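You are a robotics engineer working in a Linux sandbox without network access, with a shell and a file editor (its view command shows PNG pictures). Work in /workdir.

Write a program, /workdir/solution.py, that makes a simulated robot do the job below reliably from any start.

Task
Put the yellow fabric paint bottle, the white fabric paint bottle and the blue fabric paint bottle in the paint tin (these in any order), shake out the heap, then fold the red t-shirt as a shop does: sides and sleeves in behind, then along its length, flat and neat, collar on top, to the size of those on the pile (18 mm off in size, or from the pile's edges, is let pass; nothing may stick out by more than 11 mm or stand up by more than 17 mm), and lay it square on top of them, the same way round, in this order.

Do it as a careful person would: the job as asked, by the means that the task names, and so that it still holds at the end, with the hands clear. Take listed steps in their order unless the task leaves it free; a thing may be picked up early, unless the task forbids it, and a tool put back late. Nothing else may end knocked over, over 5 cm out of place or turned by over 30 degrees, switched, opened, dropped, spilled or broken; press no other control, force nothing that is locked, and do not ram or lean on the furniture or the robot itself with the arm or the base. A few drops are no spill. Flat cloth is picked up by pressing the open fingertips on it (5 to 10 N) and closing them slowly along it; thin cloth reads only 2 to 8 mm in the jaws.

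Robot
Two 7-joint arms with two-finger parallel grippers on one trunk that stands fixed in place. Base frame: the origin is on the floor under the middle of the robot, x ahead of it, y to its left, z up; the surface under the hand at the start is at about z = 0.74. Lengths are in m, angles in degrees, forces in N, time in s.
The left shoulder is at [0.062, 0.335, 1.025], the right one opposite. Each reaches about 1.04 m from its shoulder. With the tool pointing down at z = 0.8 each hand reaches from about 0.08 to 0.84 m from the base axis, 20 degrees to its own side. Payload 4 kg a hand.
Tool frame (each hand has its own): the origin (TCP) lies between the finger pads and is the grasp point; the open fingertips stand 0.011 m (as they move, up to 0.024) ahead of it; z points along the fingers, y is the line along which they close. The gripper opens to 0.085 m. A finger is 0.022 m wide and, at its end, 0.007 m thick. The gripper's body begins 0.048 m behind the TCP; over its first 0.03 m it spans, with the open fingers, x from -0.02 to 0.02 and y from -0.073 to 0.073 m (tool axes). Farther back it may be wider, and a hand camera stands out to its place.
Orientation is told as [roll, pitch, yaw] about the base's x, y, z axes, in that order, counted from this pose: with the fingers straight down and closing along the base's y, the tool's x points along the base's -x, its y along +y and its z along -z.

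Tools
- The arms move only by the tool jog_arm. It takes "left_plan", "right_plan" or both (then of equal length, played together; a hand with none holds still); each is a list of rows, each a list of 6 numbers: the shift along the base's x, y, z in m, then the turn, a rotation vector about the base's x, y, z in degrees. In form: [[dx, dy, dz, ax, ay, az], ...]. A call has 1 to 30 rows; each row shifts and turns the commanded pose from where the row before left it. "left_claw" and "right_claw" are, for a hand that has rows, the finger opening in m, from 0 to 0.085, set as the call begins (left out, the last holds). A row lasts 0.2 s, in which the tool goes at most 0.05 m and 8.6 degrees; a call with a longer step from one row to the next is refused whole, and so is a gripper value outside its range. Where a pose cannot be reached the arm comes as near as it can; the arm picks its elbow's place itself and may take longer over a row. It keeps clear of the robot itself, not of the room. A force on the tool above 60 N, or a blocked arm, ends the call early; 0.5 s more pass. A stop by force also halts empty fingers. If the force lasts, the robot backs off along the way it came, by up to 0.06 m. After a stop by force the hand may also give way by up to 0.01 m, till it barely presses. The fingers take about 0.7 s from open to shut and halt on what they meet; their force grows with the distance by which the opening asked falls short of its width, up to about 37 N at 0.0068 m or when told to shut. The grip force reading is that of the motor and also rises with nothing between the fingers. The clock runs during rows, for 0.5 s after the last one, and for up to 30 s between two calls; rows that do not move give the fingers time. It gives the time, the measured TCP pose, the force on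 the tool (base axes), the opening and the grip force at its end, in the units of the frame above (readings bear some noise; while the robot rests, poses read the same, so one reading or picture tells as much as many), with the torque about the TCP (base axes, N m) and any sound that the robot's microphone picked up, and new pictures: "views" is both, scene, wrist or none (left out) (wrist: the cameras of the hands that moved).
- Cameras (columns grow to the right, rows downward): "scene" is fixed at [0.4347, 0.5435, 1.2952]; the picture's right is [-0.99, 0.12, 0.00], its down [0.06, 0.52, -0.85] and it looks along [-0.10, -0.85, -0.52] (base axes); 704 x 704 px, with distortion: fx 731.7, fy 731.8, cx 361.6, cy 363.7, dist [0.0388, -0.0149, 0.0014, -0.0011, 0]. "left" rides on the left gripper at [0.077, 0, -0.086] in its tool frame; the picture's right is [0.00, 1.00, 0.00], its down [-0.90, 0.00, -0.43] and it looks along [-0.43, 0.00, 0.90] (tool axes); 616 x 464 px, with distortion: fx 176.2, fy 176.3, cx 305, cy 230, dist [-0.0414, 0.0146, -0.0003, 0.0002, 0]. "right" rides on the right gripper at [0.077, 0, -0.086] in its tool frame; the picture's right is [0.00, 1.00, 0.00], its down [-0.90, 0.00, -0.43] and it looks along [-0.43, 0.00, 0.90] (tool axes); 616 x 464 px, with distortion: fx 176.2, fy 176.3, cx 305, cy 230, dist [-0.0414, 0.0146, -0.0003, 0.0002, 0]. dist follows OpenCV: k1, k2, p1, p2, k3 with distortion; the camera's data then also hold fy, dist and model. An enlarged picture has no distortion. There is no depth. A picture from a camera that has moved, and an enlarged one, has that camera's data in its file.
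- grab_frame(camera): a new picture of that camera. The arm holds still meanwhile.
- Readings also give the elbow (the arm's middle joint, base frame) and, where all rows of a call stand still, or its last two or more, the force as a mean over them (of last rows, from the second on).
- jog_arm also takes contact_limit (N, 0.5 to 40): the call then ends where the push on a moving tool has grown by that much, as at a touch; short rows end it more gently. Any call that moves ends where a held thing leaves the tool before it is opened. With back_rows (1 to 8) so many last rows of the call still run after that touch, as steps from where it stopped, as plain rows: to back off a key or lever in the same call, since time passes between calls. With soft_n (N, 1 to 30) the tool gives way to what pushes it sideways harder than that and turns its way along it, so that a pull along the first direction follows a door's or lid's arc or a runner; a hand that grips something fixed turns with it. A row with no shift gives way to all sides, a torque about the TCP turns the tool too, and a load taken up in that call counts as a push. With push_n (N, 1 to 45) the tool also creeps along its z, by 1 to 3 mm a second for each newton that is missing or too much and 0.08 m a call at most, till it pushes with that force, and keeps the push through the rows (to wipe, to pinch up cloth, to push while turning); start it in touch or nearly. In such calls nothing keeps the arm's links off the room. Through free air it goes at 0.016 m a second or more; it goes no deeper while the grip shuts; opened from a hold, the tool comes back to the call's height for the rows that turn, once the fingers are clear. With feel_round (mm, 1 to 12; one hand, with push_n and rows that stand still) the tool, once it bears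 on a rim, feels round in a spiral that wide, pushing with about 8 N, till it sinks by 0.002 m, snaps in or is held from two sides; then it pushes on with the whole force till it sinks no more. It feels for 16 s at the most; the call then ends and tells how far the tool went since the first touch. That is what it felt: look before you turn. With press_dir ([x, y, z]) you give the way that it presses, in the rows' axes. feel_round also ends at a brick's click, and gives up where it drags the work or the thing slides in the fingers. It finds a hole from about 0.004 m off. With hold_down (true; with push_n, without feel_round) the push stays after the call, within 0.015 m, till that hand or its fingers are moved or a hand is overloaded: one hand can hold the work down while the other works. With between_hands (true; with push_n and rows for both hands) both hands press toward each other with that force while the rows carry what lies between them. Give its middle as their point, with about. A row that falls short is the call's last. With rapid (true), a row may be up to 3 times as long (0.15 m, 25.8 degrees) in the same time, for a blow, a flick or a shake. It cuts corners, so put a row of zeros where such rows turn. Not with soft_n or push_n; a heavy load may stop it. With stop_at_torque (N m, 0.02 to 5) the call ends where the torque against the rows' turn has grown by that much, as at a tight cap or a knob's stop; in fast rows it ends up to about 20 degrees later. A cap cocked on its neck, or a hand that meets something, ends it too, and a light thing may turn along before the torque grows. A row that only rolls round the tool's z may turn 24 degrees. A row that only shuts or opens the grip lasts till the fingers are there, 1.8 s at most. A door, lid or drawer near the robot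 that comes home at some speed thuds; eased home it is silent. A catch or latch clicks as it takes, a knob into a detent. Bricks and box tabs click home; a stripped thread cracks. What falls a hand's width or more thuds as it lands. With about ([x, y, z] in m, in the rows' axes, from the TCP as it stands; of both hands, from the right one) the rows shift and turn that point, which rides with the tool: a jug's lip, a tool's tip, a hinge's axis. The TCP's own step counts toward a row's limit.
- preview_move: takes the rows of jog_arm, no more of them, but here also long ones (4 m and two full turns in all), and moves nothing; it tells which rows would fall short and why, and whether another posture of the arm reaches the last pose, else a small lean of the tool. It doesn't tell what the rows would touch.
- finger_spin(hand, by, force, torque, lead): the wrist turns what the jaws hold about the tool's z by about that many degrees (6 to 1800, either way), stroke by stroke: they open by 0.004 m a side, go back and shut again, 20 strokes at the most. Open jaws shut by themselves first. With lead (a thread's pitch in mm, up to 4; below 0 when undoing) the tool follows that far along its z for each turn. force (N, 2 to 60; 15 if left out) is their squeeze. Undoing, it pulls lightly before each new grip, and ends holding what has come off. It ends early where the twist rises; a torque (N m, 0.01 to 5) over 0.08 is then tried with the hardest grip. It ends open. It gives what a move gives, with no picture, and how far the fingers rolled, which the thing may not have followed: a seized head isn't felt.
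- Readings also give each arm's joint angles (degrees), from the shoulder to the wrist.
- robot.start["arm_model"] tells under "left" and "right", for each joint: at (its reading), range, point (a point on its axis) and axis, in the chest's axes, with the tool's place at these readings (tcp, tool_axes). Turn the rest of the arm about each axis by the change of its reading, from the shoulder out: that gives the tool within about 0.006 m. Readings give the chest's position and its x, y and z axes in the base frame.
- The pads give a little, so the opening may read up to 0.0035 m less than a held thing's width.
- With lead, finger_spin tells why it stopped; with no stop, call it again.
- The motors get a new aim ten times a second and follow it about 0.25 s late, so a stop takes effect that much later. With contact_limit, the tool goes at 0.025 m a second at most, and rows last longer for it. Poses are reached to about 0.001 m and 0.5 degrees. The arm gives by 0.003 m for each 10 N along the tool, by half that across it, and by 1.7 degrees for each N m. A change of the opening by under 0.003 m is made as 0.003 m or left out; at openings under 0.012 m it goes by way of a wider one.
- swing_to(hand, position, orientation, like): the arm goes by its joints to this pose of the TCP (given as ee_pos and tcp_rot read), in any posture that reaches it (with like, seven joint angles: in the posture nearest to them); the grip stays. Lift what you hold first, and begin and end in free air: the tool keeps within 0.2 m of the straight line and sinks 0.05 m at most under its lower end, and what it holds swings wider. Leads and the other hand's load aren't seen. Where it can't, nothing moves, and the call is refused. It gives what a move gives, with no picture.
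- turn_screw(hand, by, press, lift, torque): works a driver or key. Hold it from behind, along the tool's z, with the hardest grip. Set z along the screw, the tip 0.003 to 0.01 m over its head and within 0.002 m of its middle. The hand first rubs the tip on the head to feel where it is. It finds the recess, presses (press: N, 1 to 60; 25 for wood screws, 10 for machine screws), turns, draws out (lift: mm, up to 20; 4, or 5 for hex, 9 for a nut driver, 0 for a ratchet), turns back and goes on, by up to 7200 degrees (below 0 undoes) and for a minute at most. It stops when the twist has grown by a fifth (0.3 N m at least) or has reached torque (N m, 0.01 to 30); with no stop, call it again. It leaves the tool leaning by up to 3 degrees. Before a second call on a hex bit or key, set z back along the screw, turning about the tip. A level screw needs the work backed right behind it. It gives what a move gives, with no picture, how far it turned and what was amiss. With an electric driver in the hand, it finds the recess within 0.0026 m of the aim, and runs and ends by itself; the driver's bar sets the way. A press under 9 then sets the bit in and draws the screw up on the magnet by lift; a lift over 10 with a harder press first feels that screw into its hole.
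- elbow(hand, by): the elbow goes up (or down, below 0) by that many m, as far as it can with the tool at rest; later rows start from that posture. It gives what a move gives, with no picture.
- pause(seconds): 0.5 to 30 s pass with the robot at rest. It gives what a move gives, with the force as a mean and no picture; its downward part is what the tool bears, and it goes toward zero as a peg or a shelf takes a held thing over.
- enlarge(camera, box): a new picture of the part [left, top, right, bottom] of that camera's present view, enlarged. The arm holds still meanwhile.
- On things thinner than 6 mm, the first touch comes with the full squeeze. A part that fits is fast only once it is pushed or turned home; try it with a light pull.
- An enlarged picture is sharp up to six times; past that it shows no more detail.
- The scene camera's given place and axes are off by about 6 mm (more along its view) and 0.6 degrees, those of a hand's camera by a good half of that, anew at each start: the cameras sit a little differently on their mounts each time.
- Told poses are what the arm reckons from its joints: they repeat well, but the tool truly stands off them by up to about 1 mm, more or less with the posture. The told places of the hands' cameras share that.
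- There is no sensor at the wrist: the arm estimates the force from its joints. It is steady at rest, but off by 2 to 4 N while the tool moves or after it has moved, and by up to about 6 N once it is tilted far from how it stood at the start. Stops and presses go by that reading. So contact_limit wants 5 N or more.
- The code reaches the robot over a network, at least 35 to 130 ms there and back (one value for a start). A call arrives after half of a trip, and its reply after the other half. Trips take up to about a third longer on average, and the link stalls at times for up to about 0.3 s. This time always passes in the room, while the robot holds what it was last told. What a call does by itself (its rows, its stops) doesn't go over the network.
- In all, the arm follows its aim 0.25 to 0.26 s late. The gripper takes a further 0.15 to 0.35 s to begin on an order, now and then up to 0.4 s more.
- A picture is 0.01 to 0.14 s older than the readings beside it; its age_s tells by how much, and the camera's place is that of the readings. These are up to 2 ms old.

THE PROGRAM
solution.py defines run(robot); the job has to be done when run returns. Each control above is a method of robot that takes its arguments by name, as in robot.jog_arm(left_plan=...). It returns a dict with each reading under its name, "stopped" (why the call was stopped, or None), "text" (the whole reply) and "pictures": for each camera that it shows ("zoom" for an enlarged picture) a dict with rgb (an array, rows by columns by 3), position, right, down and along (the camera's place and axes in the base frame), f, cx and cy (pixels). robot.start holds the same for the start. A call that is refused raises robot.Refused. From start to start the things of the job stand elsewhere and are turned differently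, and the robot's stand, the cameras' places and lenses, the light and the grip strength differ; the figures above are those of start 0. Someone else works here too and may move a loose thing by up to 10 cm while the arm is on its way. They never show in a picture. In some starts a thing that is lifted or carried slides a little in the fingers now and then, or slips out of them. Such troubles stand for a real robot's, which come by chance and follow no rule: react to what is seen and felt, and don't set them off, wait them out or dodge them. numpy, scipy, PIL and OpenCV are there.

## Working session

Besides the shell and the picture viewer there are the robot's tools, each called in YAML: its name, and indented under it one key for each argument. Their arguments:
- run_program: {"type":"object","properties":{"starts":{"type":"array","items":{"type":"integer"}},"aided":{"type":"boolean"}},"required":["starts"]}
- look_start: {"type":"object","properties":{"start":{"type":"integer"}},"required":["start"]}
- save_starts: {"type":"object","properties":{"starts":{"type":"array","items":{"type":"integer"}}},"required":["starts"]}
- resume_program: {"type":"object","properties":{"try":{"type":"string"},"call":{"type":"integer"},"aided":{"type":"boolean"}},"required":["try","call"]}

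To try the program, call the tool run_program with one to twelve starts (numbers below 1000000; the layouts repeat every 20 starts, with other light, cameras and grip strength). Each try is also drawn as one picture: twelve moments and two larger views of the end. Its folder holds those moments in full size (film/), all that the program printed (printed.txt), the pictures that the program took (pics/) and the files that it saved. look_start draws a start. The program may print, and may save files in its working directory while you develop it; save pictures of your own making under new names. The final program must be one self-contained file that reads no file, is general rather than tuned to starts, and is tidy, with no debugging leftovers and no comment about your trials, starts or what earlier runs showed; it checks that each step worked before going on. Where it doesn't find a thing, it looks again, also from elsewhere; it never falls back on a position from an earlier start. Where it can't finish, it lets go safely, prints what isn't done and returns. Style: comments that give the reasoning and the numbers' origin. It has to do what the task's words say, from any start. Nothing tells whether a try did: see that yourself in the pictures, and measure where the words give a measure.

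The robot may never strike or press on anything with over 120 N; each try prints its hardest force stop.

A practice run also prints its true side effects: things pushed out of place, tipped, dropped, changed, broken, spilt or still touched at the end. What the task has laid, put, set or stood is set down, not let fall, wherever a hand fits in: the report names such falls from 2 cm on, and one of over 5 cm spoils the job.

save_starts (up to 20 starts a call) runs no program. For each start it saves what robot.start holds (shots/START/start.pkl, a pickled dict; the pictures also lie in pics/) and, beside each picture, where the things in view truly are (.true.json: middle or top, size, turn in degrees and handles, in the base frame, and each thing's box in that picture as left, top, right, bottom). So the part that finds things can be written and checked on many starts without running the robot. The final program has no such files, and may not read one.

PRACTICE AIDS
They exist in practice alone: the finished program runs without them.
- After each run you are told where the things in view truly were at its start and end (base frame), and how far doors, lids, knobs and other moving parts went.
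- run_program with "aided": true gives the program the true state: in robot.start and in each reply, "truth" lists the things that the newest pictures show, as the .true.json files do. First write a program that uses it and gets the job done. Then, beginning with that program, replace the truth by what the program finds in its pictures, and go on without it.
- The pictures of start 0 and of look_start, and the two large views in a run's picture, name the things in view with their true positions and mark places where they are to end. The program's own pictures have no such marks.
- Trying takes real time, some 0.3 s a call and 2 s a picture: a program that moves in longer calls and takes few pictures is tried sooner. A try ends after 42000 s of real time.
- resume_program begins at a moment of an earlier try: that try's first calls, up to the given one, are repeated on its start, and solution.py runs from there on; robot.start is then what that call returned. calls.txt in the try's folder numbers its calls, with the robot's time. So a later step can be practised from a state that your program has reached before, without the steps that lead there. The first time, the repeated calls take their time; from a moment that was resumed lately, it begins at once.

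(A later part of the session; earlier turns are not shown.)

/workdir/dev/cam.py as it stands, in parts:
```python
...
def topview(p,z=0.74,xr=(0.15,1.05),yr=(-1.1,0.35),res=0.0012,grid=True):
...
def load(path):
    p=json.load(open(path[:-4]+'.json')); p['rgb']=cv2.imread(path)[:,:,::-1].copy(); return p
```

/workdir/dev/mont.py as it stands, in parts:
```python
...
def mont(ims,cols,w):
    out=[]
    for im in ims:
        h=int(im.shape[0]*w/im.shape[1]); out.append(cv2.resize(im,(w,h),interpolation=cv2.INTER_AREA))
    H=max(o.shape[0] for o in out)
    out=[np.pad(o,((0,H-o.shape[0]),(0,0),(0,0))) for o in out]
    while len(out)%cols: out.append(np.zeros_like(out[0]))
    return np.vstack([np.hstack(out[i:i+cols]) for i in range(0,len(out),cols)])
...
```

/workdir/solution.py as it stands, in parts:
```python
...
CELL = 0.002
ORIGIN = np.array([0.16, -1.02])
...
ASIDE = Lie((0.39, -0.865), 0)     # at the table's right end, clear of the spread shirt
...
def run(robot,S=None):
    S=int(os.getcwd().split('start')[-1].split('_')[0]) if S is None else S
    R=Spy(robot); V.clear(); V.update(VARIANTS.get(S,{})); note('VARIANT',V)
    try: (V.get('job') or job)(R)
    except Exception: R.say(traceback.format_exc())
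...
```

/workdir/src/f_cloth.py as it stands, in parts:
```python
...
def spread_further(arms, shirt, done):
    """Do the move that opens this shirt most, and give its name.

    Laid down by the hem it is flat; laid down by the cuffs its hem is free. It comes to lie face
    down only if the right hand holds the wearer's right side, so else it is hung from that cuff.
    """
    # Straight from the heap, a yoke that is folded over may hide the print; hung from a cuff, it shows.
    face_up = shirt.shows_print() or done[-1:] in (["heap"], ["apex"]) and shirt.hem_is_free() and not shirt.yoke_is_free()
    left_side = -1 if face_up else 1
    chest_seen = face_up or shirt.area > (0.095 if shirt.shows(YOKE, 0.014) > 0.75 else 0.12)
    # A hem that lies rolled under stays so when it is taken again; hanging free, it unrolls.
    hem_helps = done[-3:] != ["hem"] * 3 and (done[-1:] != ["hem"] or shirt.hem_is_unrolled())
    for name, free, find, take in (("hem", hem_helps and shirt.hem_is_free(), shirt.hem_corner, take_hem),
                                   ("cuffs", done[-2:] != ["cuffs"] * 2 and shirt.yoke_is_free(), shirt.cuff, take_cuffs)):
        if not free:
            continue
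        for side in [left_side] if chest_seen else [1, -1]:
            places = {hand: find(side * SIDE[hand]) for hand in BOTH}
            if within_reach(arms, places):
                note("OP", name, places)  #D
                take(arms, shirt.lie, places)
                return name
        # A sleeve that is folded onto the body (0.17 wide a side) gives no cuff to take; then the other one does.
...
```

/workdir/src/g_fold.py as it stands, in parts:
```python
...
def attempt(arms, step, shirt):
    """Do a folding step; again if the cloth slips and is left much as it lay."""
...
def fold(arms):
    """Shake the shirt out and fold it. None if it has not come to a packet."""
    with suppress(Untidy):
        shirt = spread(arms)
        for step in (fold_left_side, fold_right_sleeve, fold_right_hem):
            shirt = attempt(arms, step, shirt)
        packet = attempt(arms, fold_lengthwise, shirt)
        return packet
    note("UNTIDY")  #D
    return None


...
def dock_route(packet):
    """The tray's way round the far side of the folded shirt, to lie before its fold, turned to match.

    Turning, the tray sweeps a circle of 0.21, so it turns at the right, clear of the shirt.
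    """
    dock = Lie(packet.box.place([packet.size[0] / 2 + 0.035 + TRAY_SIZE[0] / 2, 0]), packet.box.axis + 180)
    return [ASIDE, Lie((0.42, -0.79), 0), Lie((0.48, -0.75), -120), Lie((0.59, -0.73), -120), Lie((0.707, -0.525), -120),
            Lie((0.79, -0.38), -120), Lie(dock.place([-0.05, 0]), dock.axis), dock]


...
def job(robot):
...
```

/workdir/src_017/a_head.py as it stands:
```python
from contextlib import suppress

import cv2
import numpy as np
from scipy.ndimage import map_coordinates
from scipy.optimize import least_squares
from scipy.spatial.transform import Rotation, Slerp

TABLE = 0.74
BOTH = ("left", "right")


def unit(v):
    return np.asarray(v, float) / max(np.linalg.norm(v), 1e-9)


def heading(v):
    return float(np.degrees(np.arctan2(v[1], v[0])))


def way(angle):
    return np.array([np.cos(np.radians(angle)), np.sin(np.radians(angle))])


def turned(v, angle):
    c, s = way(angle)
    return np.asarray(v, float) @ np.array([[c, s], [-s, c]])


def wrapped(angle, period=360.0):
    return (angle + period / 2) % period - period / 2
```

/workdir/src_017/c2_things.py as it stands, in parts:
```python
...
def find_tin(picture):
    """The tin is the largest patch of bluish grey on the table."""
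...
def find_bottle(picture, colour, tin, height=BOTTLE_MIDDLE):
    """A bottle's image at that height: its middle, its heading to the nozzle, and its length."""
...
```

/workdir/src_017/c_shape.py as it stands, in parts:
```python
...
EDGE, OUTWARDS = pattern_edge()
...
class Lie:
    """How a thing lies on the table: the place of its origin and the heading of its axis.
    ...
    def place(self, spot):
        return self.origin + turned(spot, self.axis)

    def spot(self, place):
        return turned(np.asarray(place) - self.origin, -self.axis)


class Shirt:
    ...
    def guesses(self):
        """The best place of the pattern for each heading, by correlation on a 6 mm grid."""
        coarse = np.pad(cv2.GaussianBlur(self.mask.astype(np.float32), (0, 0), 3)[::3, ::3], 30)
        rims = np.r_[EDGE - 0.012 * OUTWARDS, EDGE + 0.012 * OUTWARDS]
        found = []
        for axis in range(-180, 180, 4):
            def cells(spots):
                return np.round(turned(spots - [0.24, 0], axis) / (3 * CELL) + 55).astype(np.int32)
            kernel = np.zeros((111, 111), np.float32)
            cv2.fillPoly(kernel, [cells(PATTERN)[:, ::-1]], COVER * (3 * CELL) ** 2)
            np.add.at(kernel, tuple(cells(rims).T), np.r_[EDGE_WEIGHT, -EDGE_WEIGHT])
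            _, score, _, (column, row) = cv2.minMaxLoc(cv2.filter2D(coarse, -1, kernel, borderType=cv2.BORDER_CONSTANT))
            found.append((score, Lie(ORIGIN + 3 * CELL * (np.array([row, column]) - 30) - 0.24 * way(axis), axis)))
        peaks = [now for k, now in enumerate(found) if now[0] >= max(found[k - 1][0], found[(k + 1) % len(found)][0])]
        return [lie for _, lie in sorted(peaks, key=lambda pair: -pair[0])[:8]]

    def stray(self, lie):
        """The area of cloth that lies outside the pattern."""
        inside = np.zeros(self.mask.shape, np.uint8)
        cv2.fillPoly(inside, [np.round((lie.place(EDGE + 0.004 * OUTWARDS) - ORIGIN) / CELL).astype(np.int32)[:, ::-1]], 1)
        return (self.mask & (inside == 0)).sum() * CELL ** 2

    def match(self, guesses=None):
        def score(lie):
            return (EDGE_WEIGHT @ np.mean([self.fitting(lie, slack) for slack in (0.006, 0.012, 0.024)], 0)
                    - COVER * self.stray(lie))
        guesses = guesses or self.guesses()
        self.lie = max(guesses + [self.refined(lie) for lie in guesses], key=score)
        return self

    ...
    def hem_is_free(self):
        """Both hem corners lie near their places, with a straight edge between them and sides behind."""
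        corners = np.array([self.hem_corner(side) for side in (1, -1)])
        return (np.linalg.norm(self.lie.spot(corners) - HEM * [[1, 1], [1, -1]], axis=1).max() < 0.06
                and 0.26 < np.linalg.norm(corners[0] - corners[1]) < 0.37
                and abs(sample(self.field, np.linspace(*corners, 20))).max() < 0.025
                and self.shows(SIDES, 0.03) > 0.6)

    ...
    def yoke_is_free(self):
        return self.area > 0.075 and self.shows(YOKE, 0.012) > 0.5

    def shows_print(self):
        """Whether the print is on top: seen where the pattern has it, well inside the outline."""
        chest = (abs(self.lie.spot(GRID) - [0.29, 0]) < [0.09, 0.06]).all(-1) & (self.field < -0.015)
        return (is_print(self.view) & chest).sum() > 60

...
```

```bash
cd /workdir; cat > dev/x7.py <<'EOF'
import sys,re,glob; sys.path[:0]=['/workdir','/workdir/dev']
from cam import *; from mont import mont; import solution as so
ims=[]
for d in sorted(glob.glob('/workdir/runs/01[2-7]_*')):
    try: L=open(d+'/log.txt').read().split('\n')
    except: continue
    Z=sorted(glob.glob(d+'/pics/*_zoom.png')); k=-1; last=None
    for l in L:
        if re.match(r'\d+ enlarge',l): k+=1
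        if l.startswith('locate blue'): last=k
    if last is None: continue
    p=load(Z[last]); tin=so.find_tin(p); out=[]
    for c in('white','yellow','blue'):
        b=tin and so.find_bottle(p,c,tin)[0]; out.append(b and (tin.spot(b.origin).round(3).tolist(), bool((abs(tin.spot(b.origin))<so.TIN_SIZE/2).all())))
    print(d[-11:],out)
    if tin: x,y=tin.origin; ims.append(topview(p,0.79,(x-.1,x+.1),(y-.1,y+.1),0.001,False))
cv2.imwrite('v/a.jpg',mont(ims,9,200))
EOF
python3 dev/x7.py
```

```text
012_start20 [([0.004, 0.008], True), ([0.044, -0.0], True), ([-0.036, -0.001], True)]
012_start25 [([0.011, 0.004], True), None, ([-0.043, -0.004], True)]
012_start27 [([-0.002, 0.008], True), ([0.038, 0.0], True), ([-0.043, 0.0], True)]
012_start33 [([-0.01, 0.004], True), ([0.035, 0.004], True), ([0.218, -0.234], False)]
012_start36 [([0.005, -0.03], True), ([0.04, -0.001], True), ([-0.04, -0.001], True)]
012_start39 [([0.004, 0.001], True), ([0.042, -0.003], True), ([-0.038, -0.003], True)]
013_start21 [([0.006, 0.002], True), ([0.046, -0.004], True), ([-0.036, -0.005], True)]
013_start22 [([-0.003, 0.003], True), ([0.037, -0.006], True), ([-0.042, -0.005], True)]
013_start26 [([0.003, 0.005], True), ([0.044, -0.008], True), ([-0.037, -0.008], True)]
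013_start28 [([0.008, 0.002], True), ([0.05, -0.006], True), ([-0.032, -0.006], True)]
013_start31 [([0.007, 0.004], True), ([0.046, -0.004], True), ([-0.037, -0.004], True)]
013_start47 [([-0.004, 0.005], True), ([0.034, -0.002], True), ([-0.045, -0.0], True)]
014_start41 [([0.001, 0.004], True), ([0.04, 0.001], True), ([-0.04, 0.001], True)]
014_start42 [([0.002, 0.002], True), ([0.046, -0.006], True), ([-0.035, -0.005], True)]
014_start49 [([-0.003, 0.006], True), ([0.041, -0.002], True), ([-0.039, -0.001], True)]
014_start50 [([0.0, 0.003], True), ([0.038, -0.005], True), ([-0.041, -0.005], True)]
014_start53 [([0.001, 0.01], True), ([0.04, -0.005], True), ([-0.04, -0.002], True)]
014_start56 [([0.001, 0.01], True), ([0.044, 0.001], True), ([-0.036, 0.002], True)]
015_start60 [([0.007, 0.007], True), ([0.047, -0.004], True), ([-0.034, -0.003], True)]
015_start62 [([-0.001, 0.004], True), ([0.04, -0.002], True), ([-0.039, -0.003], True)]
015_start64 [([-0.001, 0.007], True), ([0.038, -0.0], True), ([-0.044, 0.001], True)]
015_start67 [([0.006, 0.008], True), ([0.038, -0.003], True), ([-0.034, -0.004], True)]
015_start71 [([-0.17, -0.067], False), ([0.04, -0.002], True), ([-0.041, -0.003], True)]
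015_start75 [([-0.002, 0.007], True), ([0.043, -0.001], True), ([-0.038, 0.001], True)]
016_start25 [([-0.002, 0.005], True), ([0.04, -0.005], True), ([-0.043, -0.004], True)]
016_start28 [([0.007, -0.0], True), ([0.049, -0.007], True), ([-0.033, -0.006], True)]
016_start31 [([0.006, 0.004], True), ([0.046, -0.003], True), ([-0.037, -0.005], True)]
016_start33 [([0.006, -0.03], True), ([0.034, 0.001], True), ([-0.045, 0.001], True)]
016_start36 [([-0.0, 0.01], True), ([0.041, -0.002], True), ([-0.042, -0.001], True)]
016_start71 [([-0.0, 0.005], True), ([0.037, -0.002], True), ([-0.042, -0.003], True)]
017_start83 [([-0.002, 0.003], True), ([0.041, -0.003], True), ([-0.037, -0.004], True)]
017_start89 [([0.001, 0.004], True), ([0.044, -0.002], True), ([-0.036, -0.003], True)]
017_start92 [([0.005, 0.0], True), ([0.047, -0.007], True), ([-0.035, -0.007], True)]
017_start94 [([0.001, 0.011], True), ([0.041, -0.002], True), ([-0.037, 0.002], True)]
017_start97 [([0.007, 0.002], True), ([0.047, -0.004], True), ([-0.033, -0.002], True)]
017_start98 [([0.004, 0.004], True), ([0.045, -0.005], True), ([-0.035, -0.004], True)]
```

View /workdir/v/a.jpg

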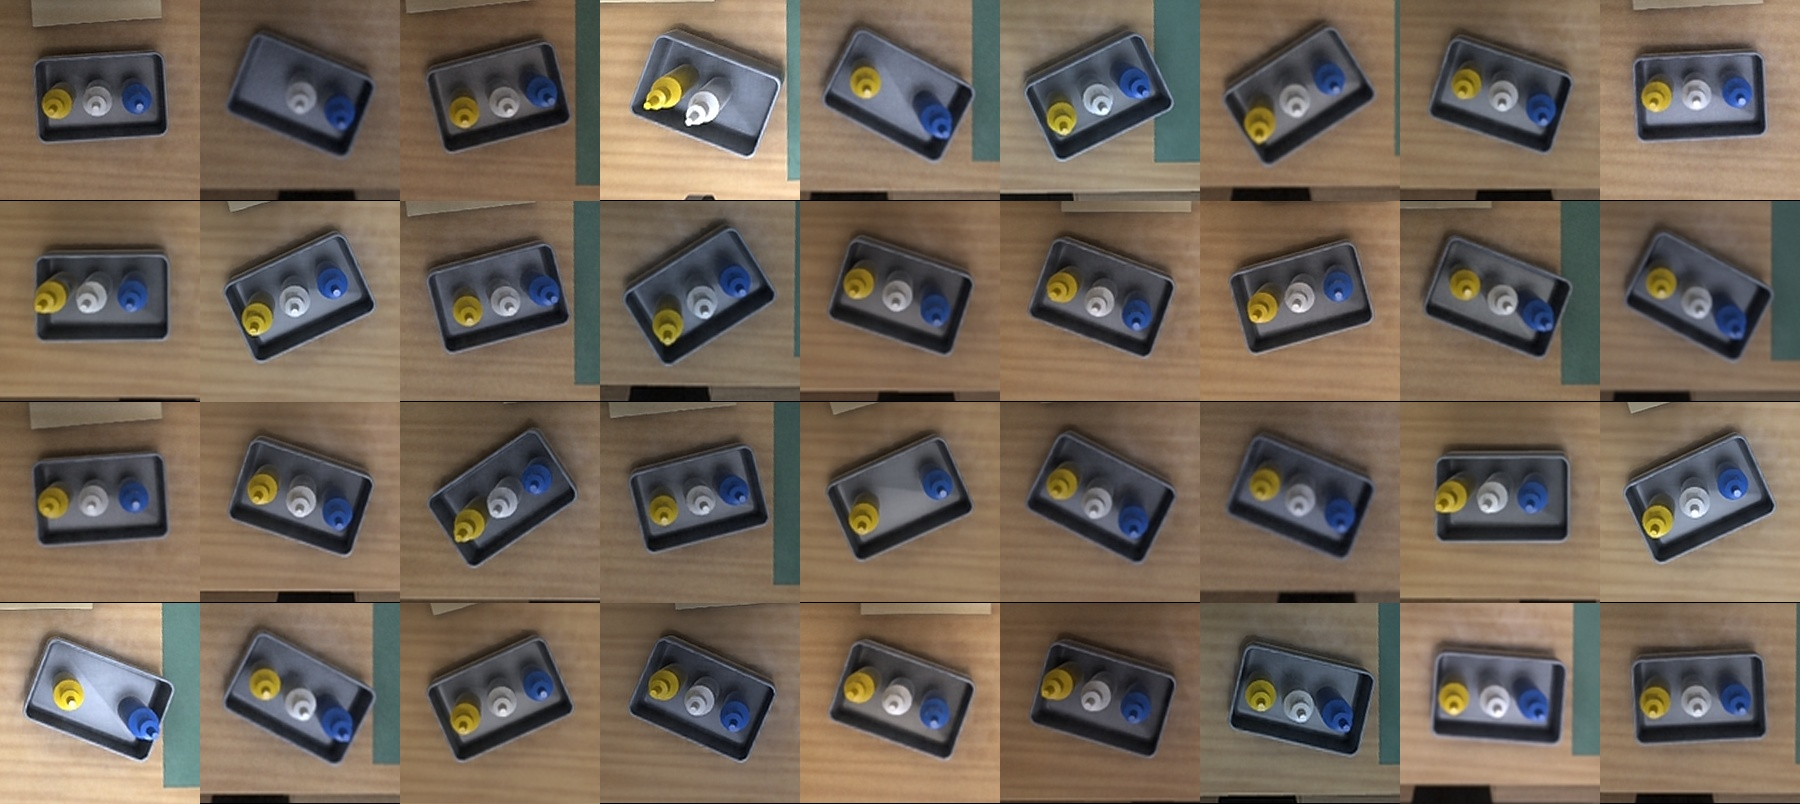

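```bash
cd /workdir; grep -vE "^[0-9]+ (jog|enl|swi)" runs/016_start33/log.txt | cut -c1-220 | head -40; cat dev/w9.py; cat dev/t8.py
```

```text
      shirt [[0.404, -0.335, 0.742], [0.479, -0.317, 0.741], [0.501, -0.438, 0.741], [0.423, -0.267, 0.743]] [0.575, -0.393, 0.741] 0.17 0.868
      true paint tin [0.37, -0.06] -111.0
      true folded green t-shirt [0.432, -0.716] -98.0
      true shirt tray [0.436, -0.716] -98.0
VARIANT {'job': <function bottles_only at 0x7f8fd1e85120>, 'views': 0, 'topple': ('white', -30, (0.72, -0.08))}
locate white (([ 0.366, -0.062]), 70, ([ 0.675, -0.078]))
bottle white (([ 0.713, -0.076]), 153) 0.069
bottle white None 0
locate white (([ 0.365, -0.062]), 69, ([ 0.675, -0.078]))
bottle white (([ 0.713, -0.076]), 150) 0.069
bottle white None 0
locate white (([ 0.366, -0.062]), 69, ([ 0.674, -0.078]))
bottle white (([ 0.713, -0.076]), 150) 0.068
bottle white None 0
locate white (([ 0.365, -0.062]), 69, ([ 0.675, -0.078]))
bottle white (([ 0.713, -0.076]), 149) 0.069
bottle white None 0
locate white (([ 0.365, -0.062]), 69, ([ 0.676, -0.08 ]))
bottle white (([ 0.713, -0.076]), 150) 0.069
bottle white None 0
locate white (([ 0.366, -0.061]), 70, ([ 0.674, -0.078]))
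bottle white (([ 0.713, -0.076]), 150) 0.068
bottle white None 0
locate white (([ 0.366, -0.061]), 69, ([ 0.674, -0.078]))
bottle white (([ 0.713, -0.076]), 150) 0.068
bottle white None 0
locate white (([ 0.365, -0.062]), 69, ([ 0.673, -0.077]))
bottle white (([ 0.713, -0.076]), 150) 0.072
bottle white None 0
locate white (([ 0.365, -0.062]), 69, ([ 0.674, -0.078]))
bottle white (([ 0.713, -0.076]), 150) 0.069
bottle white None 0
locate white (([ 0.365, -0.062]), 68, ([ 0.675, -0.08 ]))
bottle white (([ 0.713, -0.076]), 151) 0.069
bottle white None 0
locate white (([ 0.365, -0.062]), 68, ([ 0.675, -0.078]))
bottle white (([ 0.713, -0.076]), 149) 0.069
bottle white None 0
locate white (([ 0.365, -0.061]), 69, ([ 0.676, -0.08 ]))
bottle white (([ 0.713, -0.076]), 150) 0.069
def topple(arms,colour,yaw,q):
    tin,b=locate_bottle(arms,colour); p=b.origin
    take_bottle(arms,p,BOTTLE_LOW,yaw); q=np.array(q)
    arms.move({'left':[stop(q,0.86,yaw,55*way(yaw)),stop(q,0.772,yaw,55*way(yaw))]}); arms.grip({'left':0.07}); arms.move({'left':[arms.here('left',0.12)]},claws={'left':0.085})
def bottles_only(robot):
    arms=Arms(robot)
    for hand in BOTH: arms.swing(hand,PARK[hand],POSTURE[hand])
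    if V.get('topple'):
        try: topple(arms,*V['topple'])
        except Slipped: note('SLIPPED in topple')
    try: bottles_into_tin(arms)
    except Stuck as e: note('STUCK',e); print(e)
    park(arms)
B=dict(job=bottles_only,views=0)
VARIANTS={25:B,36:B,71:B,
 28:dict(B,topple=('yellow',-110,(0.70,0.05))),
 31:dict(B,topple=('blue',40,(0.60,0.16))),
 33:dict(B,topple=('white',-30,(0.72,-0.08)))}
import sys,os; sys.path[:0]=['/workdir','/workdir/dev']; os.chdir('/tmp')
from mock import *; import solution as so
from solution import Lie
so.holds_bottle=lambda a:True
def go(f,verbose=False):
    m=Mock(1,verbose); so.Spy(m); a=so.Arms(m)
    for h in so.BOTH: a.swing(h,so.PARK[h],so.POSTURE[h])
    errs=[]; P=a.pose
    def pose(hand,point):
        t,R=P(hand,point); errs.append(np.degrees(np.arccos(np.clip(R[:,2]@(so.leaned(point[4:])@[0,0,-1]),-1,1)))); return t,R
    a.pose=pose; f(a); a.move({'left':[a.here('left',0.04)]}); so.look_down(a,'left',np.array([0.46,0]),1.0,0.24); return m.issues,round(max(errs),1),np.degrees(m.q['left']).round()
b0=so.Arms(Mock(1)).bearing('left',so.CLEARING)+180
go(lambda a:so.stand_bottle(a,Lie(so.CLEARING,b0)),True)
for d in(-25,0,25):
    for o in([0,0],[.06,0],[-.06,0],[0,.06],[0,-.06]): print(d,o,go(lambda a:so.stand_bottle(a,Lie(so.CLEARING+o,b0+d))))
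for p in([0.54,0.0],[0.45,-0.2],[0.62,-0.17],[0.35,0.15],[0.3,-0.1]):
    for ax in range(0,360,60): print(p,ax,go(lambda a:so.lay_bottle_ready(a,Lie(p,ax),b0)))
```

```bash
cd /workdir; cat > dev/x8.py <<'EOF'
import sys,re,glob; sys.path[:0]=['/workdir','/workdir/dev']
from cam import *; from mont import mont; import solution as so
W=so.white_parts
for d in sorted(glob.glob('/workdir/runs/01[2-7]_*')):
    try: L=open(d+'/log.txt').read().split('\n')
    except: continue
    Z=sorted(glob.glob(d+'/pics/*_zoom.png')); k=-1; ks=[]; bs=[]
    for l in L:
        if re.match(r'\d+ enlarge',l): k+=1
        if l.startswith('locate white'): ks.append(k)
        if l.startswith('bottle white None'): bs.append(k)
    if not ks: continue
    p=load(Z[ks[0]]); tin=so.find_tin(p)
    so.white_parts=lambda *a:W(*a)[1:]
    b=tin and so.find_bottle(p,'white',tin)[0]
    so.white_parts=W
    r=[so.find_bottle(load(Z[k]),'white',tin) for k in bs[:2]]
    print(d[-11:],b and tin.spot(b.origin).round(3),[(q and q.origin.round(3),l) for q,l in r])
EOF
python3 dev/x8.py
```

```text
012_start20 None []
012_start25 None []
012_start27 None []
012_start33 None []
012_start36 None []
012_start39 None []
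013_start21 None []
013_start22 None []
013_start26 None []
013_start28 None []
013_start31 None []
013_start47 None []
014_start41 None []
014_start42 None []
014_start49 None []
014_start50 None []
014_start53 None []
014_start56 None []
015_start60 None []
015_start62 None []
015_start64 None []
015_start67 None []
015_start71 None []
015_start75 None []
016_start25 None []
016_start28 None []
016_start31 None []
016_start33 None [(array([ 0.717, -0.075]), np.float64(0.0702564372982929)), (array([ 0.717, -0.075]), np.float64(0.07021910333654013))]
016_start36 None []
016_start71 None []
017_start83 None []
017_start89 None []
017_start92 None []
017_start94 None []
017_start97 None []
017_start98 None []
```

```bash
cd /workdir; cat > src/0_doc.py <<'EOF'
"""Put the three paint bottles in their tin, shake out the red t-shirt, fold it and lay it on the pile.

1. The left hand stands the bottles in the tin, looking anew before each grip and each setting down.
2. The right hand slides the tray with the pile aside, to make room for the spread shirt.
3. The shirt is hung, shaken and laid down, by whichever of its corners show, till it lies flat, face down.
4. Its sides and sleeves are folded in, and the collar is laid on the hem, which brings the front to the top.
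5. The tray is slid up to the folded shirt, the shirt is drawn onto the pile, and the tray is slid home.

Things are found in enlarged pictures of the hand cameras, redrawn as top views of the table.
Lengths are in metres and angles in degrees, in the base frame.
"""
EOF
cat > mkfinal.sh <<'EOF'
#!/bin/bash
cd /workdir; cat src/0_doc.py src/a_head.py src/b_view.py src/c_shape.py src/c2_things.py src/d_move.py src/e_table.py src/f_cloth.py src/g_fold.py | grep -v '#D$' | sed 's/^def job(robot):/def run(robot):/' | cat -s > /tmp/final_raw.py
python3 - <<'PY'
import re
s=open('/tmp/final_raw.py').read()
s=re.sub(r'\n\n(?=def |class |# -----)', '\n\n\n', s)
open('/workdir/solution.py','w').write(s)
PY
EOF
chmod +x mkfinal.sh; ./mkfinal.sh; wc solution.py; python3 -m pyflakes solution.py; awk 'length>120{print FILENAME": "FNR": "length}' solution.py; grep -n "note(\|V\.get\|describe\|stereo\|overtime" solution.py; python3 dev/t7.py 83 2>&1 | grep -v "^  #" | tail -20
```

```text
 1469  8638 69280 solution.py
solution.py: 248: 123
solution.py: 1114: 123
solution.py: 1120: 123
solution.py: 1362: 121
/workdir/dev/t7.py:26: SyntaxWarning: invalid escape sequence '\|'
  os.system("grep -v '^[0-9]* [a-z]' log.txt | cut -c1-200" if verbose else "grep -A20 Traceback log.txt; grep '^OP\|^The' log.txt|cut -c1-100"); return routes
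  swing left [17. 22.  2. 84. -1. 75. -1.] 0.0
  swing right [-0. 11.  0. 71. -0. 93.  0.] 0.0
  swing right [-0. 11.  0. 71. -0. 93.  0.] 0.0
  swing right [-0. 11.  0. 71. -0. 93.  0.] 0.0
start 83 {} t=227 calls 108 issues []
packet 0.036 gingham 0.053 board 0.056 [ 0.233 -1.   ] [ 0.987 -0.092]
packet 0.0 gingham 0.12 board 0.056 [ 0.227 -0.882] [ 0.899 -0.105]
python3.13: No module named pyflakes
```

```bash
cd /workdir; python3 - <<'EOF'
def sub(f,a,b):
    p='src/'+f; s=open(p).read(); assert s.count(a)==1,(f,a,s.count(a)); open(p,'w').write(s.replace(a,b))
sub('c_shape.py','''            _, score, _, (column, row) = cv2.minMaxLoc(cv2.filter2D(coarse, -1, kernel, borderType=cv2.BORDER_CONSTANT))
''','''            scores = cv2.filter2D(coarse, -1, kernel, borderType=cv2.BORDER_CONSTANT)
            _, score, _, (column, row) = cv2.minMaxLoc(scores)
''')
sub('c_shape.py','''        cv2.fillPoly(inside, [np.round((lie.place(EDGE + 0.004 * OUTWARDS) - ORIGIN) / CELL).astype(np.int32)[:, ::-1]], 1)
''','''        cells = np.round((lie.place(EDGE + 0.004 * OUTWARDS) - ORIGIN) / CELL).astype(np.int32)
        cv2.fillPoly(inside, [cells[:, ::-1]], 1)
''')
sub('f_cloth.py','''    face_up = shirt.shows_print() or done[-1:] in (["heap"], ["apex"]) and shirt.hem_is_free() and not shirt.yoke_is_free()
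''','''    print_hidden = done[-1:] in (["heap"], ["apex"]) and shirt.hem_is_free() and not shirt.yoke_is_free()
    face_up = shirt.shows_print() or print_hidden
''')
sub('f_cloth.py','''    for name, free, find, take in (("hem", hem_helps and shirt.hem_is_free(), shirt.hem_corner, take_hem),
                                   ("cuffs", done[-2:] != ["cuffs"] * 2 and shirt.yoke_is_free(), shirt.cuff, take_cuffs)):
''','''    cuffs_help = done[-2:] != ["cuffs"] * 2
    for name, free, find, take in (("hem", hem_helps and shirt.hem_is_free(), shirt.hem_corner, take_hem),
                                   ("cuffs", cuffs_help and shirt.yoke_is_free(), shirt.cuff, take_cuffs)):
''')
sub('g_fold.py','''    return [ASIDE, Lie((0.42, -0.79), 0), Lie((0.48, -0.75), -120), Lie((0.59, -0.73), -120), Lie((0.707, -0.525), -120),
            Lie((0.79, -0.38), -120), Lie(dock.place([-0.05, 0]), dock.axis), dock]
''','''    round_far_side = [Lie(place, -120) for place in ((0.48, -0.75), (0.59, -0.73), (0.707, -0.525), (0.79, -0.38))]
    return [ASIDE, Lie((0.42, -0.79), 0), *round_far_side, Lie(dock.place([-0.05, 0]), dock.axis), dock]
''')
sub('g_fold.py','''        packet = attempt(arms, fold_lengthwise, shirt)
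        return packet
''','''        return attempt(arms, fold_lengthwise, shirt)
''')
EOF
./mkfinal.sh; awk 'length>120{print FILENAME": "FNR": "length}' solution.py
python3 - <<'EOF'
# poor man's pyflakes: names used but never bound, and top-level names never used
import ast,builtins
t=ast.parse(open('/workdir/solution.py').read())
bound=set(dir(builtins)); used=set(); attrs=set()
for n in ast.walk(t):
    if isinstance(n,(ast.FunctionDef,ast.ClassDef)): bound.add(n.name)
    if isinstance(n,ast.arg): bound.add(n.arg)
    if isinstance(n,ast.alias): bound.add((n.asname or n.name))
    if isinstance(n,ast.ExceptHandler) and n.name: bound.add(n.name)
    if isinstance(n,ast.Name): (used if isinstance(n.ctx,ast.Load) else bound).add(n.id)
    if isinstance(n,ast.Attribute): attrs.add(n.attr)
print('unbound',used-bound); print('unused',bound-set(dir(builtins))-used-attrs)
EOF
python3 dev/t7.py 83 2>&1 | grep -v "^  #" | tail -4; sed -n '/^# -* onto the pile/,$p' solution.py
```

```text
unbound set()
unused {'__init__', '_', 'run'}
  swing right [-0. 11.  0. 71. -0. 93.  0.] 0.0
start 83 {} t=227 calls 108 issues []
packet 0.036 gingham 0.053 board 0.056 [ 0.233 -1.   ] [ 0.987 -0.092]
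packet 0.0 gingham 0.12 board 0.056 [ 0.227 -0.882] [ 0.899 -0.105]
# ---------------------------------------------------------------- onto the pile


def dock_route(packet):
    """The tray's way round the far side of the folded shirt, to lie before its fold, turned to match.

    Turning, the tray sweeps a circle of 0.21, so it turns at the right, clear of the shirt.
    """
    dock = Lie(packet.box.place([packet.size[0] / 2 + 0.035 + TRAY_SIZE[0] / 2, 0]), packet.box.axis + 180)
    round_far_side = [Lie(place, -120) for place in ((0.48, -0.75), (0.59, -0.73), (0.707, -0.525), (0.79, -0.38))]
    return [ASIDE, Lie((0.42, -0.79), 0), *round_far_side, Lie(dock.place([-0.05, 0]), dock.axis), dock]


def drag_onto_pile(arms, packet, goal):
    """Draw the folded shirt onto the pile by its fold.

    The hands go so high that it hardly rubs the pile's top shirt, yet its collar end stays down,
    which keeps the flaps in. Then they come down in an arc, as it settles from that end on.
    """
    box, spots = packet.box, {}
    for hand, edge in zip(BOTH, sides(packet.outline, box, [0.08])[:, 0]):
        u = edge - 0.025 * SIDE[hand]
        spots[hand] = np.array([reach_along(packet.outline, box, u, max) - 0.007, u])
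    pinch(arms, {hand: (box.place(spot), box.axis - 90) for hand, spot in spots.items()}, 0.03,
          {"left": 20, "right": -10}, TABLE + 0.002)
    paths = {}
    for hand, spot in spots.items():
        first, turn = arms.here(hand), wrapped(goal.axis - box.axis)
        paths[hand] = [arms.here(hand, 0.035), stop(box.place(spot + [0.03, 0]), PILE_TOP + 0.04, first[3], first[4:])]
        paths[hand] += [stop(goal.place(spot - [back, 0]), PILE_TOP + height, first[3] + turn, first[4:])
                        for back, height in ((0.17, 0.145), (0.09, 0.145), (0.04, 0.075), (0.012, 0.035), (0, 0.014))]
    carry(arms, paths, step=0.03)
    release(arms, BOTH, 0.035)
    park(arms)


def lay_on_pile(arms, packet, pile):
    """Gives what is amiss with the shirt as it lies in the end."""
    goal = Lie(pile.origin, pile.axis + 180)
    with suppress(Untidy):
        for _ in range(3):
            packet = Packet(arms, packet.box, TABLE)
            try:
                drag_onto_pile(arms, packet, goal)
                laid = Packet(arms, goal, PILE_TOP)
                return laid.faults(goal)
            except Slipped:
                let_go(arms)
    return ["slipped on its way to the pile"]


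def back_onto_mat(arms, tray):
    """Lift the shirt off the tray by its near end, and let it down as a heap before the robot."""
    for _ in range(4):
        park(arms)
        shirt = survey(arms)
        if not (abs(tray.spot(shirt.points)) < TRAY_SIZE / 2 + 0.01).all(1).any():
            return
        place = shirt.tip(WORK.origin, -way(WORK.axis), 1, 0.04)
        try:
            pinch(arms, {"right": (place, arms.bearing("right", place))}, 0.03, height=PILE_TOP + 0.04)
            yaw, heap = arms.here("right")[3], WORK.place([0.08, 0])
            carry(arms, {"right": [stop(place, 1.15, yaw), stop(heap, 1.3, yaw), stop(heap, TABLE + 0.06, yaw)]})
            release(arms, ["right"], 0.06)
        except Slipped:
            let_go(arms)
    raise Stuck("it does not come off the tray to be folded anew")


def shirt_onto_pile(arms, tray):
    """What comes out untidy is shaken out and folded anew, twice at the most."""
    tray.bring([ASIDE])
    park(arms)
    calibrate(arms)
    for spare in (2, 1, 0):
        park(arms)
        packet, faults = fold(arms), ["does not fold neatly"]
        if packet is None or spare and packet.faults():
            continue
        route = dock_route(packet)
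        tray.bring(route)
        faults = lay_on_pile(arms, packet, tray.pile)
        if not faults:
            return
        if spare:
            back_onto_mat(arms, tray.lie)
            tray.bring(route[::-1])
    raise Stuck("it " + " and ".join(faults))


def tray_home(arms, tray):
    """Back to where it stood, turning over the middle of the table's right half."""
    if tray.home:
        tray.bring([Lie((0.56, -0.5), WORK.axis + 180), Lie((0.47, -0.66), tray.home.axis), tray.home])


def carry_out(arms, undone, step, *more):
    """Do a part of the job. If it cannot be finished, say so and let go."""
    try:
        step(arms, *more)
    except (Stuck, arms.robot.Refused) as reason:
        print(f"{undone}: {reason}.")
        let_go(arms)
        return False
    park(arms)
    return True


def run(robot):
    arms = Arms(robot)
    tray = Tray(arms)
    for hand in BOTH:
        arms.swing(hand, PARK[hand], POSTURE[hand])
    if carry_out(arms, "The bottles are not all in the tin, and the shirt is not begun", bottles_into_tin):
        carry_out(arms, "The red shirt is not folded and laid on the pile as asked", shirt_onto_pile, tray)
        carry_out(arms, "The tray is not back in its place", tray_home, tray)
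        carry_out(arms, "The bottles are no longer all in the tin", bottles_into_tin)
```

```bash
cd /workdir; cp -r src src_018; cp solution.py dev/final_018.py
```

```text
(no output)
```

run_program:
  starts: [100,102,105,107,111,116]
  aided: false

```text
start 100: the program ran to its end; ended at 411 s after 217 calls; force stops 0; side effects: none; picture: runs/018_start100/film.png
truly, at the start (base frame, m): fabric paint bottle middle [0.499, 0.059, 0.784], turned -86.0 degrees; paint tin top [0.387, 0.006, 0.744], turned -86.0 degrees; fabric paint bottle middle [0.511, -0.03, 0.784], turned -86.0 degrees; fabric paint bottle middle [0.587, 0.021, 0.784], turned -86.0 degrees; red t-shirt middle [0.485, -0.362, 0.777], its own corners (two of the hem, then the upper outer ends) [[0.497, -0.43, 0.742], [0.468, -0.385, 0.742], [0.475, -0.252, 0.741], [0.548, -0.376, 0.745]], the middle of its top edge [0.492, -0.328, 0.798], 16% lying open; paint tin middle [0.387, 0.006, 0.757], turned -86.0 degrees; mixing board middle [0.542, 0.017, 0.742], turned -86.0 degrees
truly, at the end (base frame, m): fabric paint bottle middle [0.383, 0.044, 0.783], turned -86.0 degrees; paint tin top [0.387, 0.006, 0.744], turned -86.0 degrees; fabric paint bottle middle [0.385, 0.005, 0.783], turned -83.0 degrees; fabric paint bottle middle [0.388, -0.036, 0.783], turned -86.0 degrees; red t-shirt middle [0.389, -0.69, 0.8], its own corners (two of the hem, then the upper outer ends) [[0.508, -0.657, 0.796], [0.497, -0.732, 0.802], [0.385, -0.765, 0.796], [0.375, -0.641, 0.795]], the middle of its top edge [0.499, -0.695, 0.795], 27% lying open; mixing board middle [0.542, 0.017, 0.742], turned -86.0 degrees; paint tin middle [0.387, 0.006, 0.757], turned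 -86.0 degrees

start 102: the program ran to its end; ended at 390 s after 208 calls; force stops 0; side effects: none; picture: runs/018_start102/film.png
truly, at the start (base frame, m): fabric paint bottle middle [0.5, 0.06, 0.784], turned -90.0 degrees; paint tin top [0.346, 0.017, 0.744], turned -108.0 degrees; fabric paint bottle middle [0.505, -0.03, 0.784], turned -90.0 degrees; fabric paint bottle middle [0.585, 0.015, 0.784], turned -90.0 degrees; red t-shirt middle [0.465, -0.338, 0.777], its own corners (two of the hem, then the upper outer ends) [[0.453, -0.27, 0.742], [0.483, -0.314, 0.742], [0.475, -0.447, 0.741], [0.402, -0.324, 0.745]], the middle of its top edge [0.458, -0.372, 0.798], 16% lying open
truly, at the end (base frame, m): fabric paint bottle middle [0.357, 0.054, 0.783], turned -86.0 degrees; paint tin top [0.346, 0.017, 0.744], turned -108.0 degrees; fabric paint bottle middle [0.345, 0.016, 0.783], turned -89.0 degrees; fabric paint bottle middle [0.332, -0.022, 0.783], turned -89.0 degrees; red t-shirt middle [0.41, -0.728, 0.799], its own corners (two of the hem, then the upper outer ends) [[0.519, -0.654, 0.797], [0.533, -0.756, 0.798], [0.433, -0.785, 0.796], [0.378, -0.696, 0.801]], the middle of its top edge [0.518, -0.7, 0.794], 28% lying open; mixing board middle [0.54, 0.015, 0.742], turned -90.0 degrees; paint tin middle [0.346, 0.017, 0.757], turned -108.0 degrees
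truly, parts that move: blue gift mailer left front ear turns from 90 (shut) to 0 (open) degrees: -0 at the start, -0 to -0 on the way, -0 at the end; blue gift mailer left outer wall turns from 90 (shut) to 0 (open) degrees: -0 at the start, -0 to -0 on the way, -0 at the end; blue gift mailer left wall top turns from 90 (shut) to 0 (open) degrees: 0 at the start, 0 to 0 on the way, 0 at the end; blue gift mailer left inner wall turns from 90 (shut) to 0 (open) degrees: 0 at the start, 0 to 0 on the way, 0 at the end; blue gift mailer left lid wing turns from 90 (shut) to 0 (open) degrees: 0 at the start, 0 to 0 on the way, 0 at the end

start 105: the program ran to its end; ended at 437 s after 228 calls; force stops 0; side effects: none; picture: runs/018_start105/film.png
truly, at the start (base frame, m): fabric paint bottle middle [0.493, 0.029, 0.784], turned -87.0 degrees; paint tin top [0.344, 0.018, 0.744], turned -112.0 degrees; fabric paint bottle middle [0.503, -0.06, 0.784], turned -87.0 degrees; fabric paint bottle middle [0.581, -0.011, 0.784], turned -87.0 degrees; red t-shirt middle [0.485, -0.362, 0.777], its own corners (two of the hem, then the upper outer ends) [[0.497, -0.43, 0.742], [0.468, -0.385, 0.742], [0.475, -0.252, 0.741], [0.548, -0.376, 0.745]], the middle of its top edge [0.492, -0.328, 0.798], 16% lying open; mixing board middle [0.536, -0.013, 0.742], turned -87.0 degrees; paint tin middle [0.344, 0.018, 0.757], turned -112.0 degrees
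truly, at the end (base frame, m): fabric paint bottle middle [0.367, 0.054, 0.783], turned -87.0 degrees; paint tin top [0.345, 0.018, 0.744], turned -112.0 degrees; fabric paint bottle middle [0.353, 0.018, 0.783], turned -87.0 degrees; fabric paint bottle middle [0.337, -0.018, 0.783], turned -87.0 degrees; red t-shirt middle [0.419, -0.753, 0.801], its own corners (two of the hem, then the upper outer ends) [[0.528, -0.684, 0.812], [0.54, -0.786, 0.798], [0.434, -0.808, 0.796], [0.382, -0.703, 0.798]], the middle of its top edge [0.525, -0.747, 0.794], 28% lying open; mixing board middle [0.536, -0.013, 0.742], turned -87.0 degrees; paint tin middle [0.345, 0.018, 0.757], turned -112.0 degrees

start 107: the program ran to its end; ended at 514 s after 265 calls; force stops 0; side effects: none; picture: runs/018_start107/film.png
truly, at the start (base frame, m): fabric paint bottle middle [0.496, 0.028, 0.784], turned -84.0 degrees; paint tin top [0.37, -0.046, 0.744], turned -76.0 degrees; fabric paint bottle middle [0.51, -0.061, 0.784], turned -84.0 degrees; fabric paint bottle middle [0.585, -0.008, 0.784], turned -84.0 degrees; red t-shirt middle [0.484, -0.34, 0.775], its own corners (two of the hem, then the upper outer ends) [[0.404, -0.335, 0.742], [0.479, -0.317, 0.741], [0.501, -0.438, 0.741], [0.423, -0.267, 0.743]], the middle of its top edge [0.575, -0.393, 0.741], 17% lying open; mixing board middle [0.54, -0.013, 0.742], turned -84.0 degrees; folded green t-shirt middle [0.437, -0.669, 0.777], turned -96.0 degrees; folded blue t-shirt middle [0.443, -0.673, 0.756], turned -97.0 degrees; shirt tray middle [0.441, -0.67, 0.747], turned -96.0 degrees; paint tin middle [0.37, -0.046, 0.757], turned -76.0 degrees
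truly, at the end (base frame, m): fabric paint bottle middle [0.361, -0.009, 0.783], turned -84.0 degrees; paint tin top [0.37, -0.046, 0.744], turned -76.0 degrees; fabric paint bottle middle [0.371, -0.049, 0.783], turned -82.0 degrees; fabric paint bottle middle [0.382, -0.087, 0.783], turned -84.0 degrees; red t-shirt middle [0.428, -0.667, 0.8], its own corners (two of the hem, then the upper outer ends) [[0.544, -0.595, 0.804], [0.55, -0.697, 0.803], [0.433, -0.733, 0.796], [0.411, -0.599, 0.8]], the middle of its top edge [0.537, -0.674, 0.799], 27% lying open; mixing board middle [0.54, -0.013, 0.742], turned -84.0 degrees; paint tin middle [0.37, -0.046, 0.757], turned -76.0 degrees

start 111: the program ran to its end; ended at 467 s after 261 calls; force stops 0; side effects: none; picture: runs/018_start111/film.png
truly, at the start (base frame, m): fabric paint bottle middle [0.491, 0.046, 0.784], turned -74.0 degrees; paint tin top [0.36, -0.011, 0.744], turned -66.0 degrees; fabric paint bottle middle [0.52, -0.039, 0.784], turned -74.0 degrees; fabric paint bottle middle [0.585, 0.026, 0.784], turned -74.0 degrees; red t-shirt middle [0.466, -0.36, 0.775], its own corners (two of the hem, then the upper outer ends) [[0.547, -0.365, 0.742], [0.471, -0.383, 0.741], [0.449, -0.262, 0.741], [0.527, -0.433, 0.743]], the middle of its top edge [0.375, -0.307, 0.741], 17% lying open; mixing board middle [0.541, 0.014, 0.742], turned -74.0 degrees; paint tin middle [0.36, -0.011, 0.757], turned -66.0 degrees
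truly, at the end (base frame, m): fabric paint bottle middle [0.34, 0.022, 0.783], turned -73.0 degrees; paint tin top [0.357, -0.013, 0.744], turned -64.0 degrees; fabric paint bottle middle [0.328, -0.012, 0.783], turned -176.0 degrees; fabric paint bottle middle [0.374, -0.051, 0.783], turned -73.0 degrees; red t-shirt middle [0.405, -0.759, 0.8], its own corners (two of the hem, then the upper outer ends) [[0.509, -0.728, 0.798], [0.522, -0.785, 0.797], [0.402, -0.822, 0.796], [0.398, -0.73, 0.792]], the middle of its top edge [0.525, -0.759, 0.796], 26% lying open; mixing board middle [0.541, 0.014, 0.742], turned -74.0 degrees; paint tin middle [0.357, -0.013, 0.757], turned -64.0 degrees

start 116: the program ran to its end; ended at 671 s after 322 calls; force stops 0; side effects: none; picture: runs/018_start116/film.png
truly, at the start (base frame, m): fabric paint bottle middle [0.491, 0.06, 0.784], turned -77.0 degrees; paint tin top [0.346, -0.051, 0.744], turned -118.0 degrees; fabric paint bottle middle [0.516, -0.026, 0.784], turned -77.0 degrees; fabric paint bottle middle [0.584, 0.035, 0.784], turned -77.0 degrees; red t-shirt middle [0.466, -0.36, 0.775], its own corners (two of the hem, then the upper outer ends) [[0.547, -0.364, 0.742], [0.471, -0.383, 0.741], [0.45, -0.262, 0.741], [0.527, -0.433, 0.743]], the middle of its top edge [0.375, -0.307, 0.741], 17% lying open; folded green t-shirt middle [0.404, -0.723, 0.777], turned -90.0 degrees; mixing board middle [0.54, 0.025, 0.742], turned -77.0 degrees; folded blue t-shirt middle [0.41, -0.721, 0.756], turned -91.0 degrees; paint tin middle [0.346, -0.051, 0.757], turned -118.0 degrees; shirt tray middle [0.408, -0.722, 0.747], turned -90.0 degrees
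truly, at the end (base frame, m): fabric paint bottle middle [0.361, -0.018, 0.783], turned -76.0 degrees; paint tin top [0.346, -0.051, 0.744], turned -118.0 degrees; fabric paint bottle middle [0.343, -0.055, 0.783], turned -75.0 degrees; fabric paint bottle middle [0.324, -0.09, 0.783], turned -76.0 degrees; red t-shirt middle [0.401, -0.719, 0.8], its own corners (two of the hem, then the upper outer ends) [[0.507, -0.682, 0.796], [0.526, -0.737, 0.802], [0.41, -0.794, 0.797], [0.41, -0.671, 0.792]], the middle of its top edge [0.503, -0.726, 0.798], 28% lying open; mixing board middle [0.54, 0.025, 0.742], turned -77.0 degrees; paint tin middle [0.346, -0.051, 0.757], turned -118.0 degrees
```

```bash
cd /workdir; cmp solution.py dev/final_018.py && echo same; for d in runs/018_*; do echo "== $d: $(cat $d/printed.txt | head -5)"; ls $d | tr '\n' ' '; ls $d/pics/*_zoom.png | wc -l; done; head -30 runs/018_start100/calls.txt | cut -c1-220; ls runs/018_start100/film
```

```text
same
== runs/018_start100: 
calls.txt film film.png pics printed.txt solution.py 43
== runs/018_start102: 
calls.txt film film.png pics printed.txt solution.py 42
== runs/018_start105: 
calls.txt film film.png pics printed.txt solution.py 46
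== runs/018_start107: 
calls.txt film film.png pics printed.txt solution.py 50
== runs/018_start111: 
calls.txt film film.png pics printed.txt solution.py 51
== runs/018_start116: 
calls.txt film film.png pics printed.txt solution.py 55
1 7.9 s swing_to
2 15.7 s swing_to
3 17.5 s jog_arm
4 17.6 s enlarge
5 20.6 s jog_arm
6 20.7 s enlarge
7 22.4 s jog_arm
8 22.5 s enlarge
9 23.3 s jog_arm
10 27.1 s jog_arm
11 28.4 s jog_arm
12 30.3 s jog_arm
13 32.1 s jog_arm
14 32.1 s enlarge
15 35.2 s jog_arm
16 35.2 s enlarge
17 38.2 s jog_arm
18 39.4 s jog_arm
19 41.8 s jog_arm
20 42.9 s jog_arm
21 43.9 s jog_arm
22 45.2 s jog_arm
23 48.1 s jog_arm
24 48.2 s enlarge
25 49.2 s jog_arm
26 49.3 s enlarge
27 52.4 s jog_arm
28 52.4 s enlarge
29 53.6 s jog_arm
30 53.7 s enlarge
00_0s.png
01_28s.png
02_48s.png
03_73s.png
04_98s.png
05_120s.png
06_152s.png
07_180s.png
08_225s.png
09_288s.png
10_339s.png
11_411s.png
```

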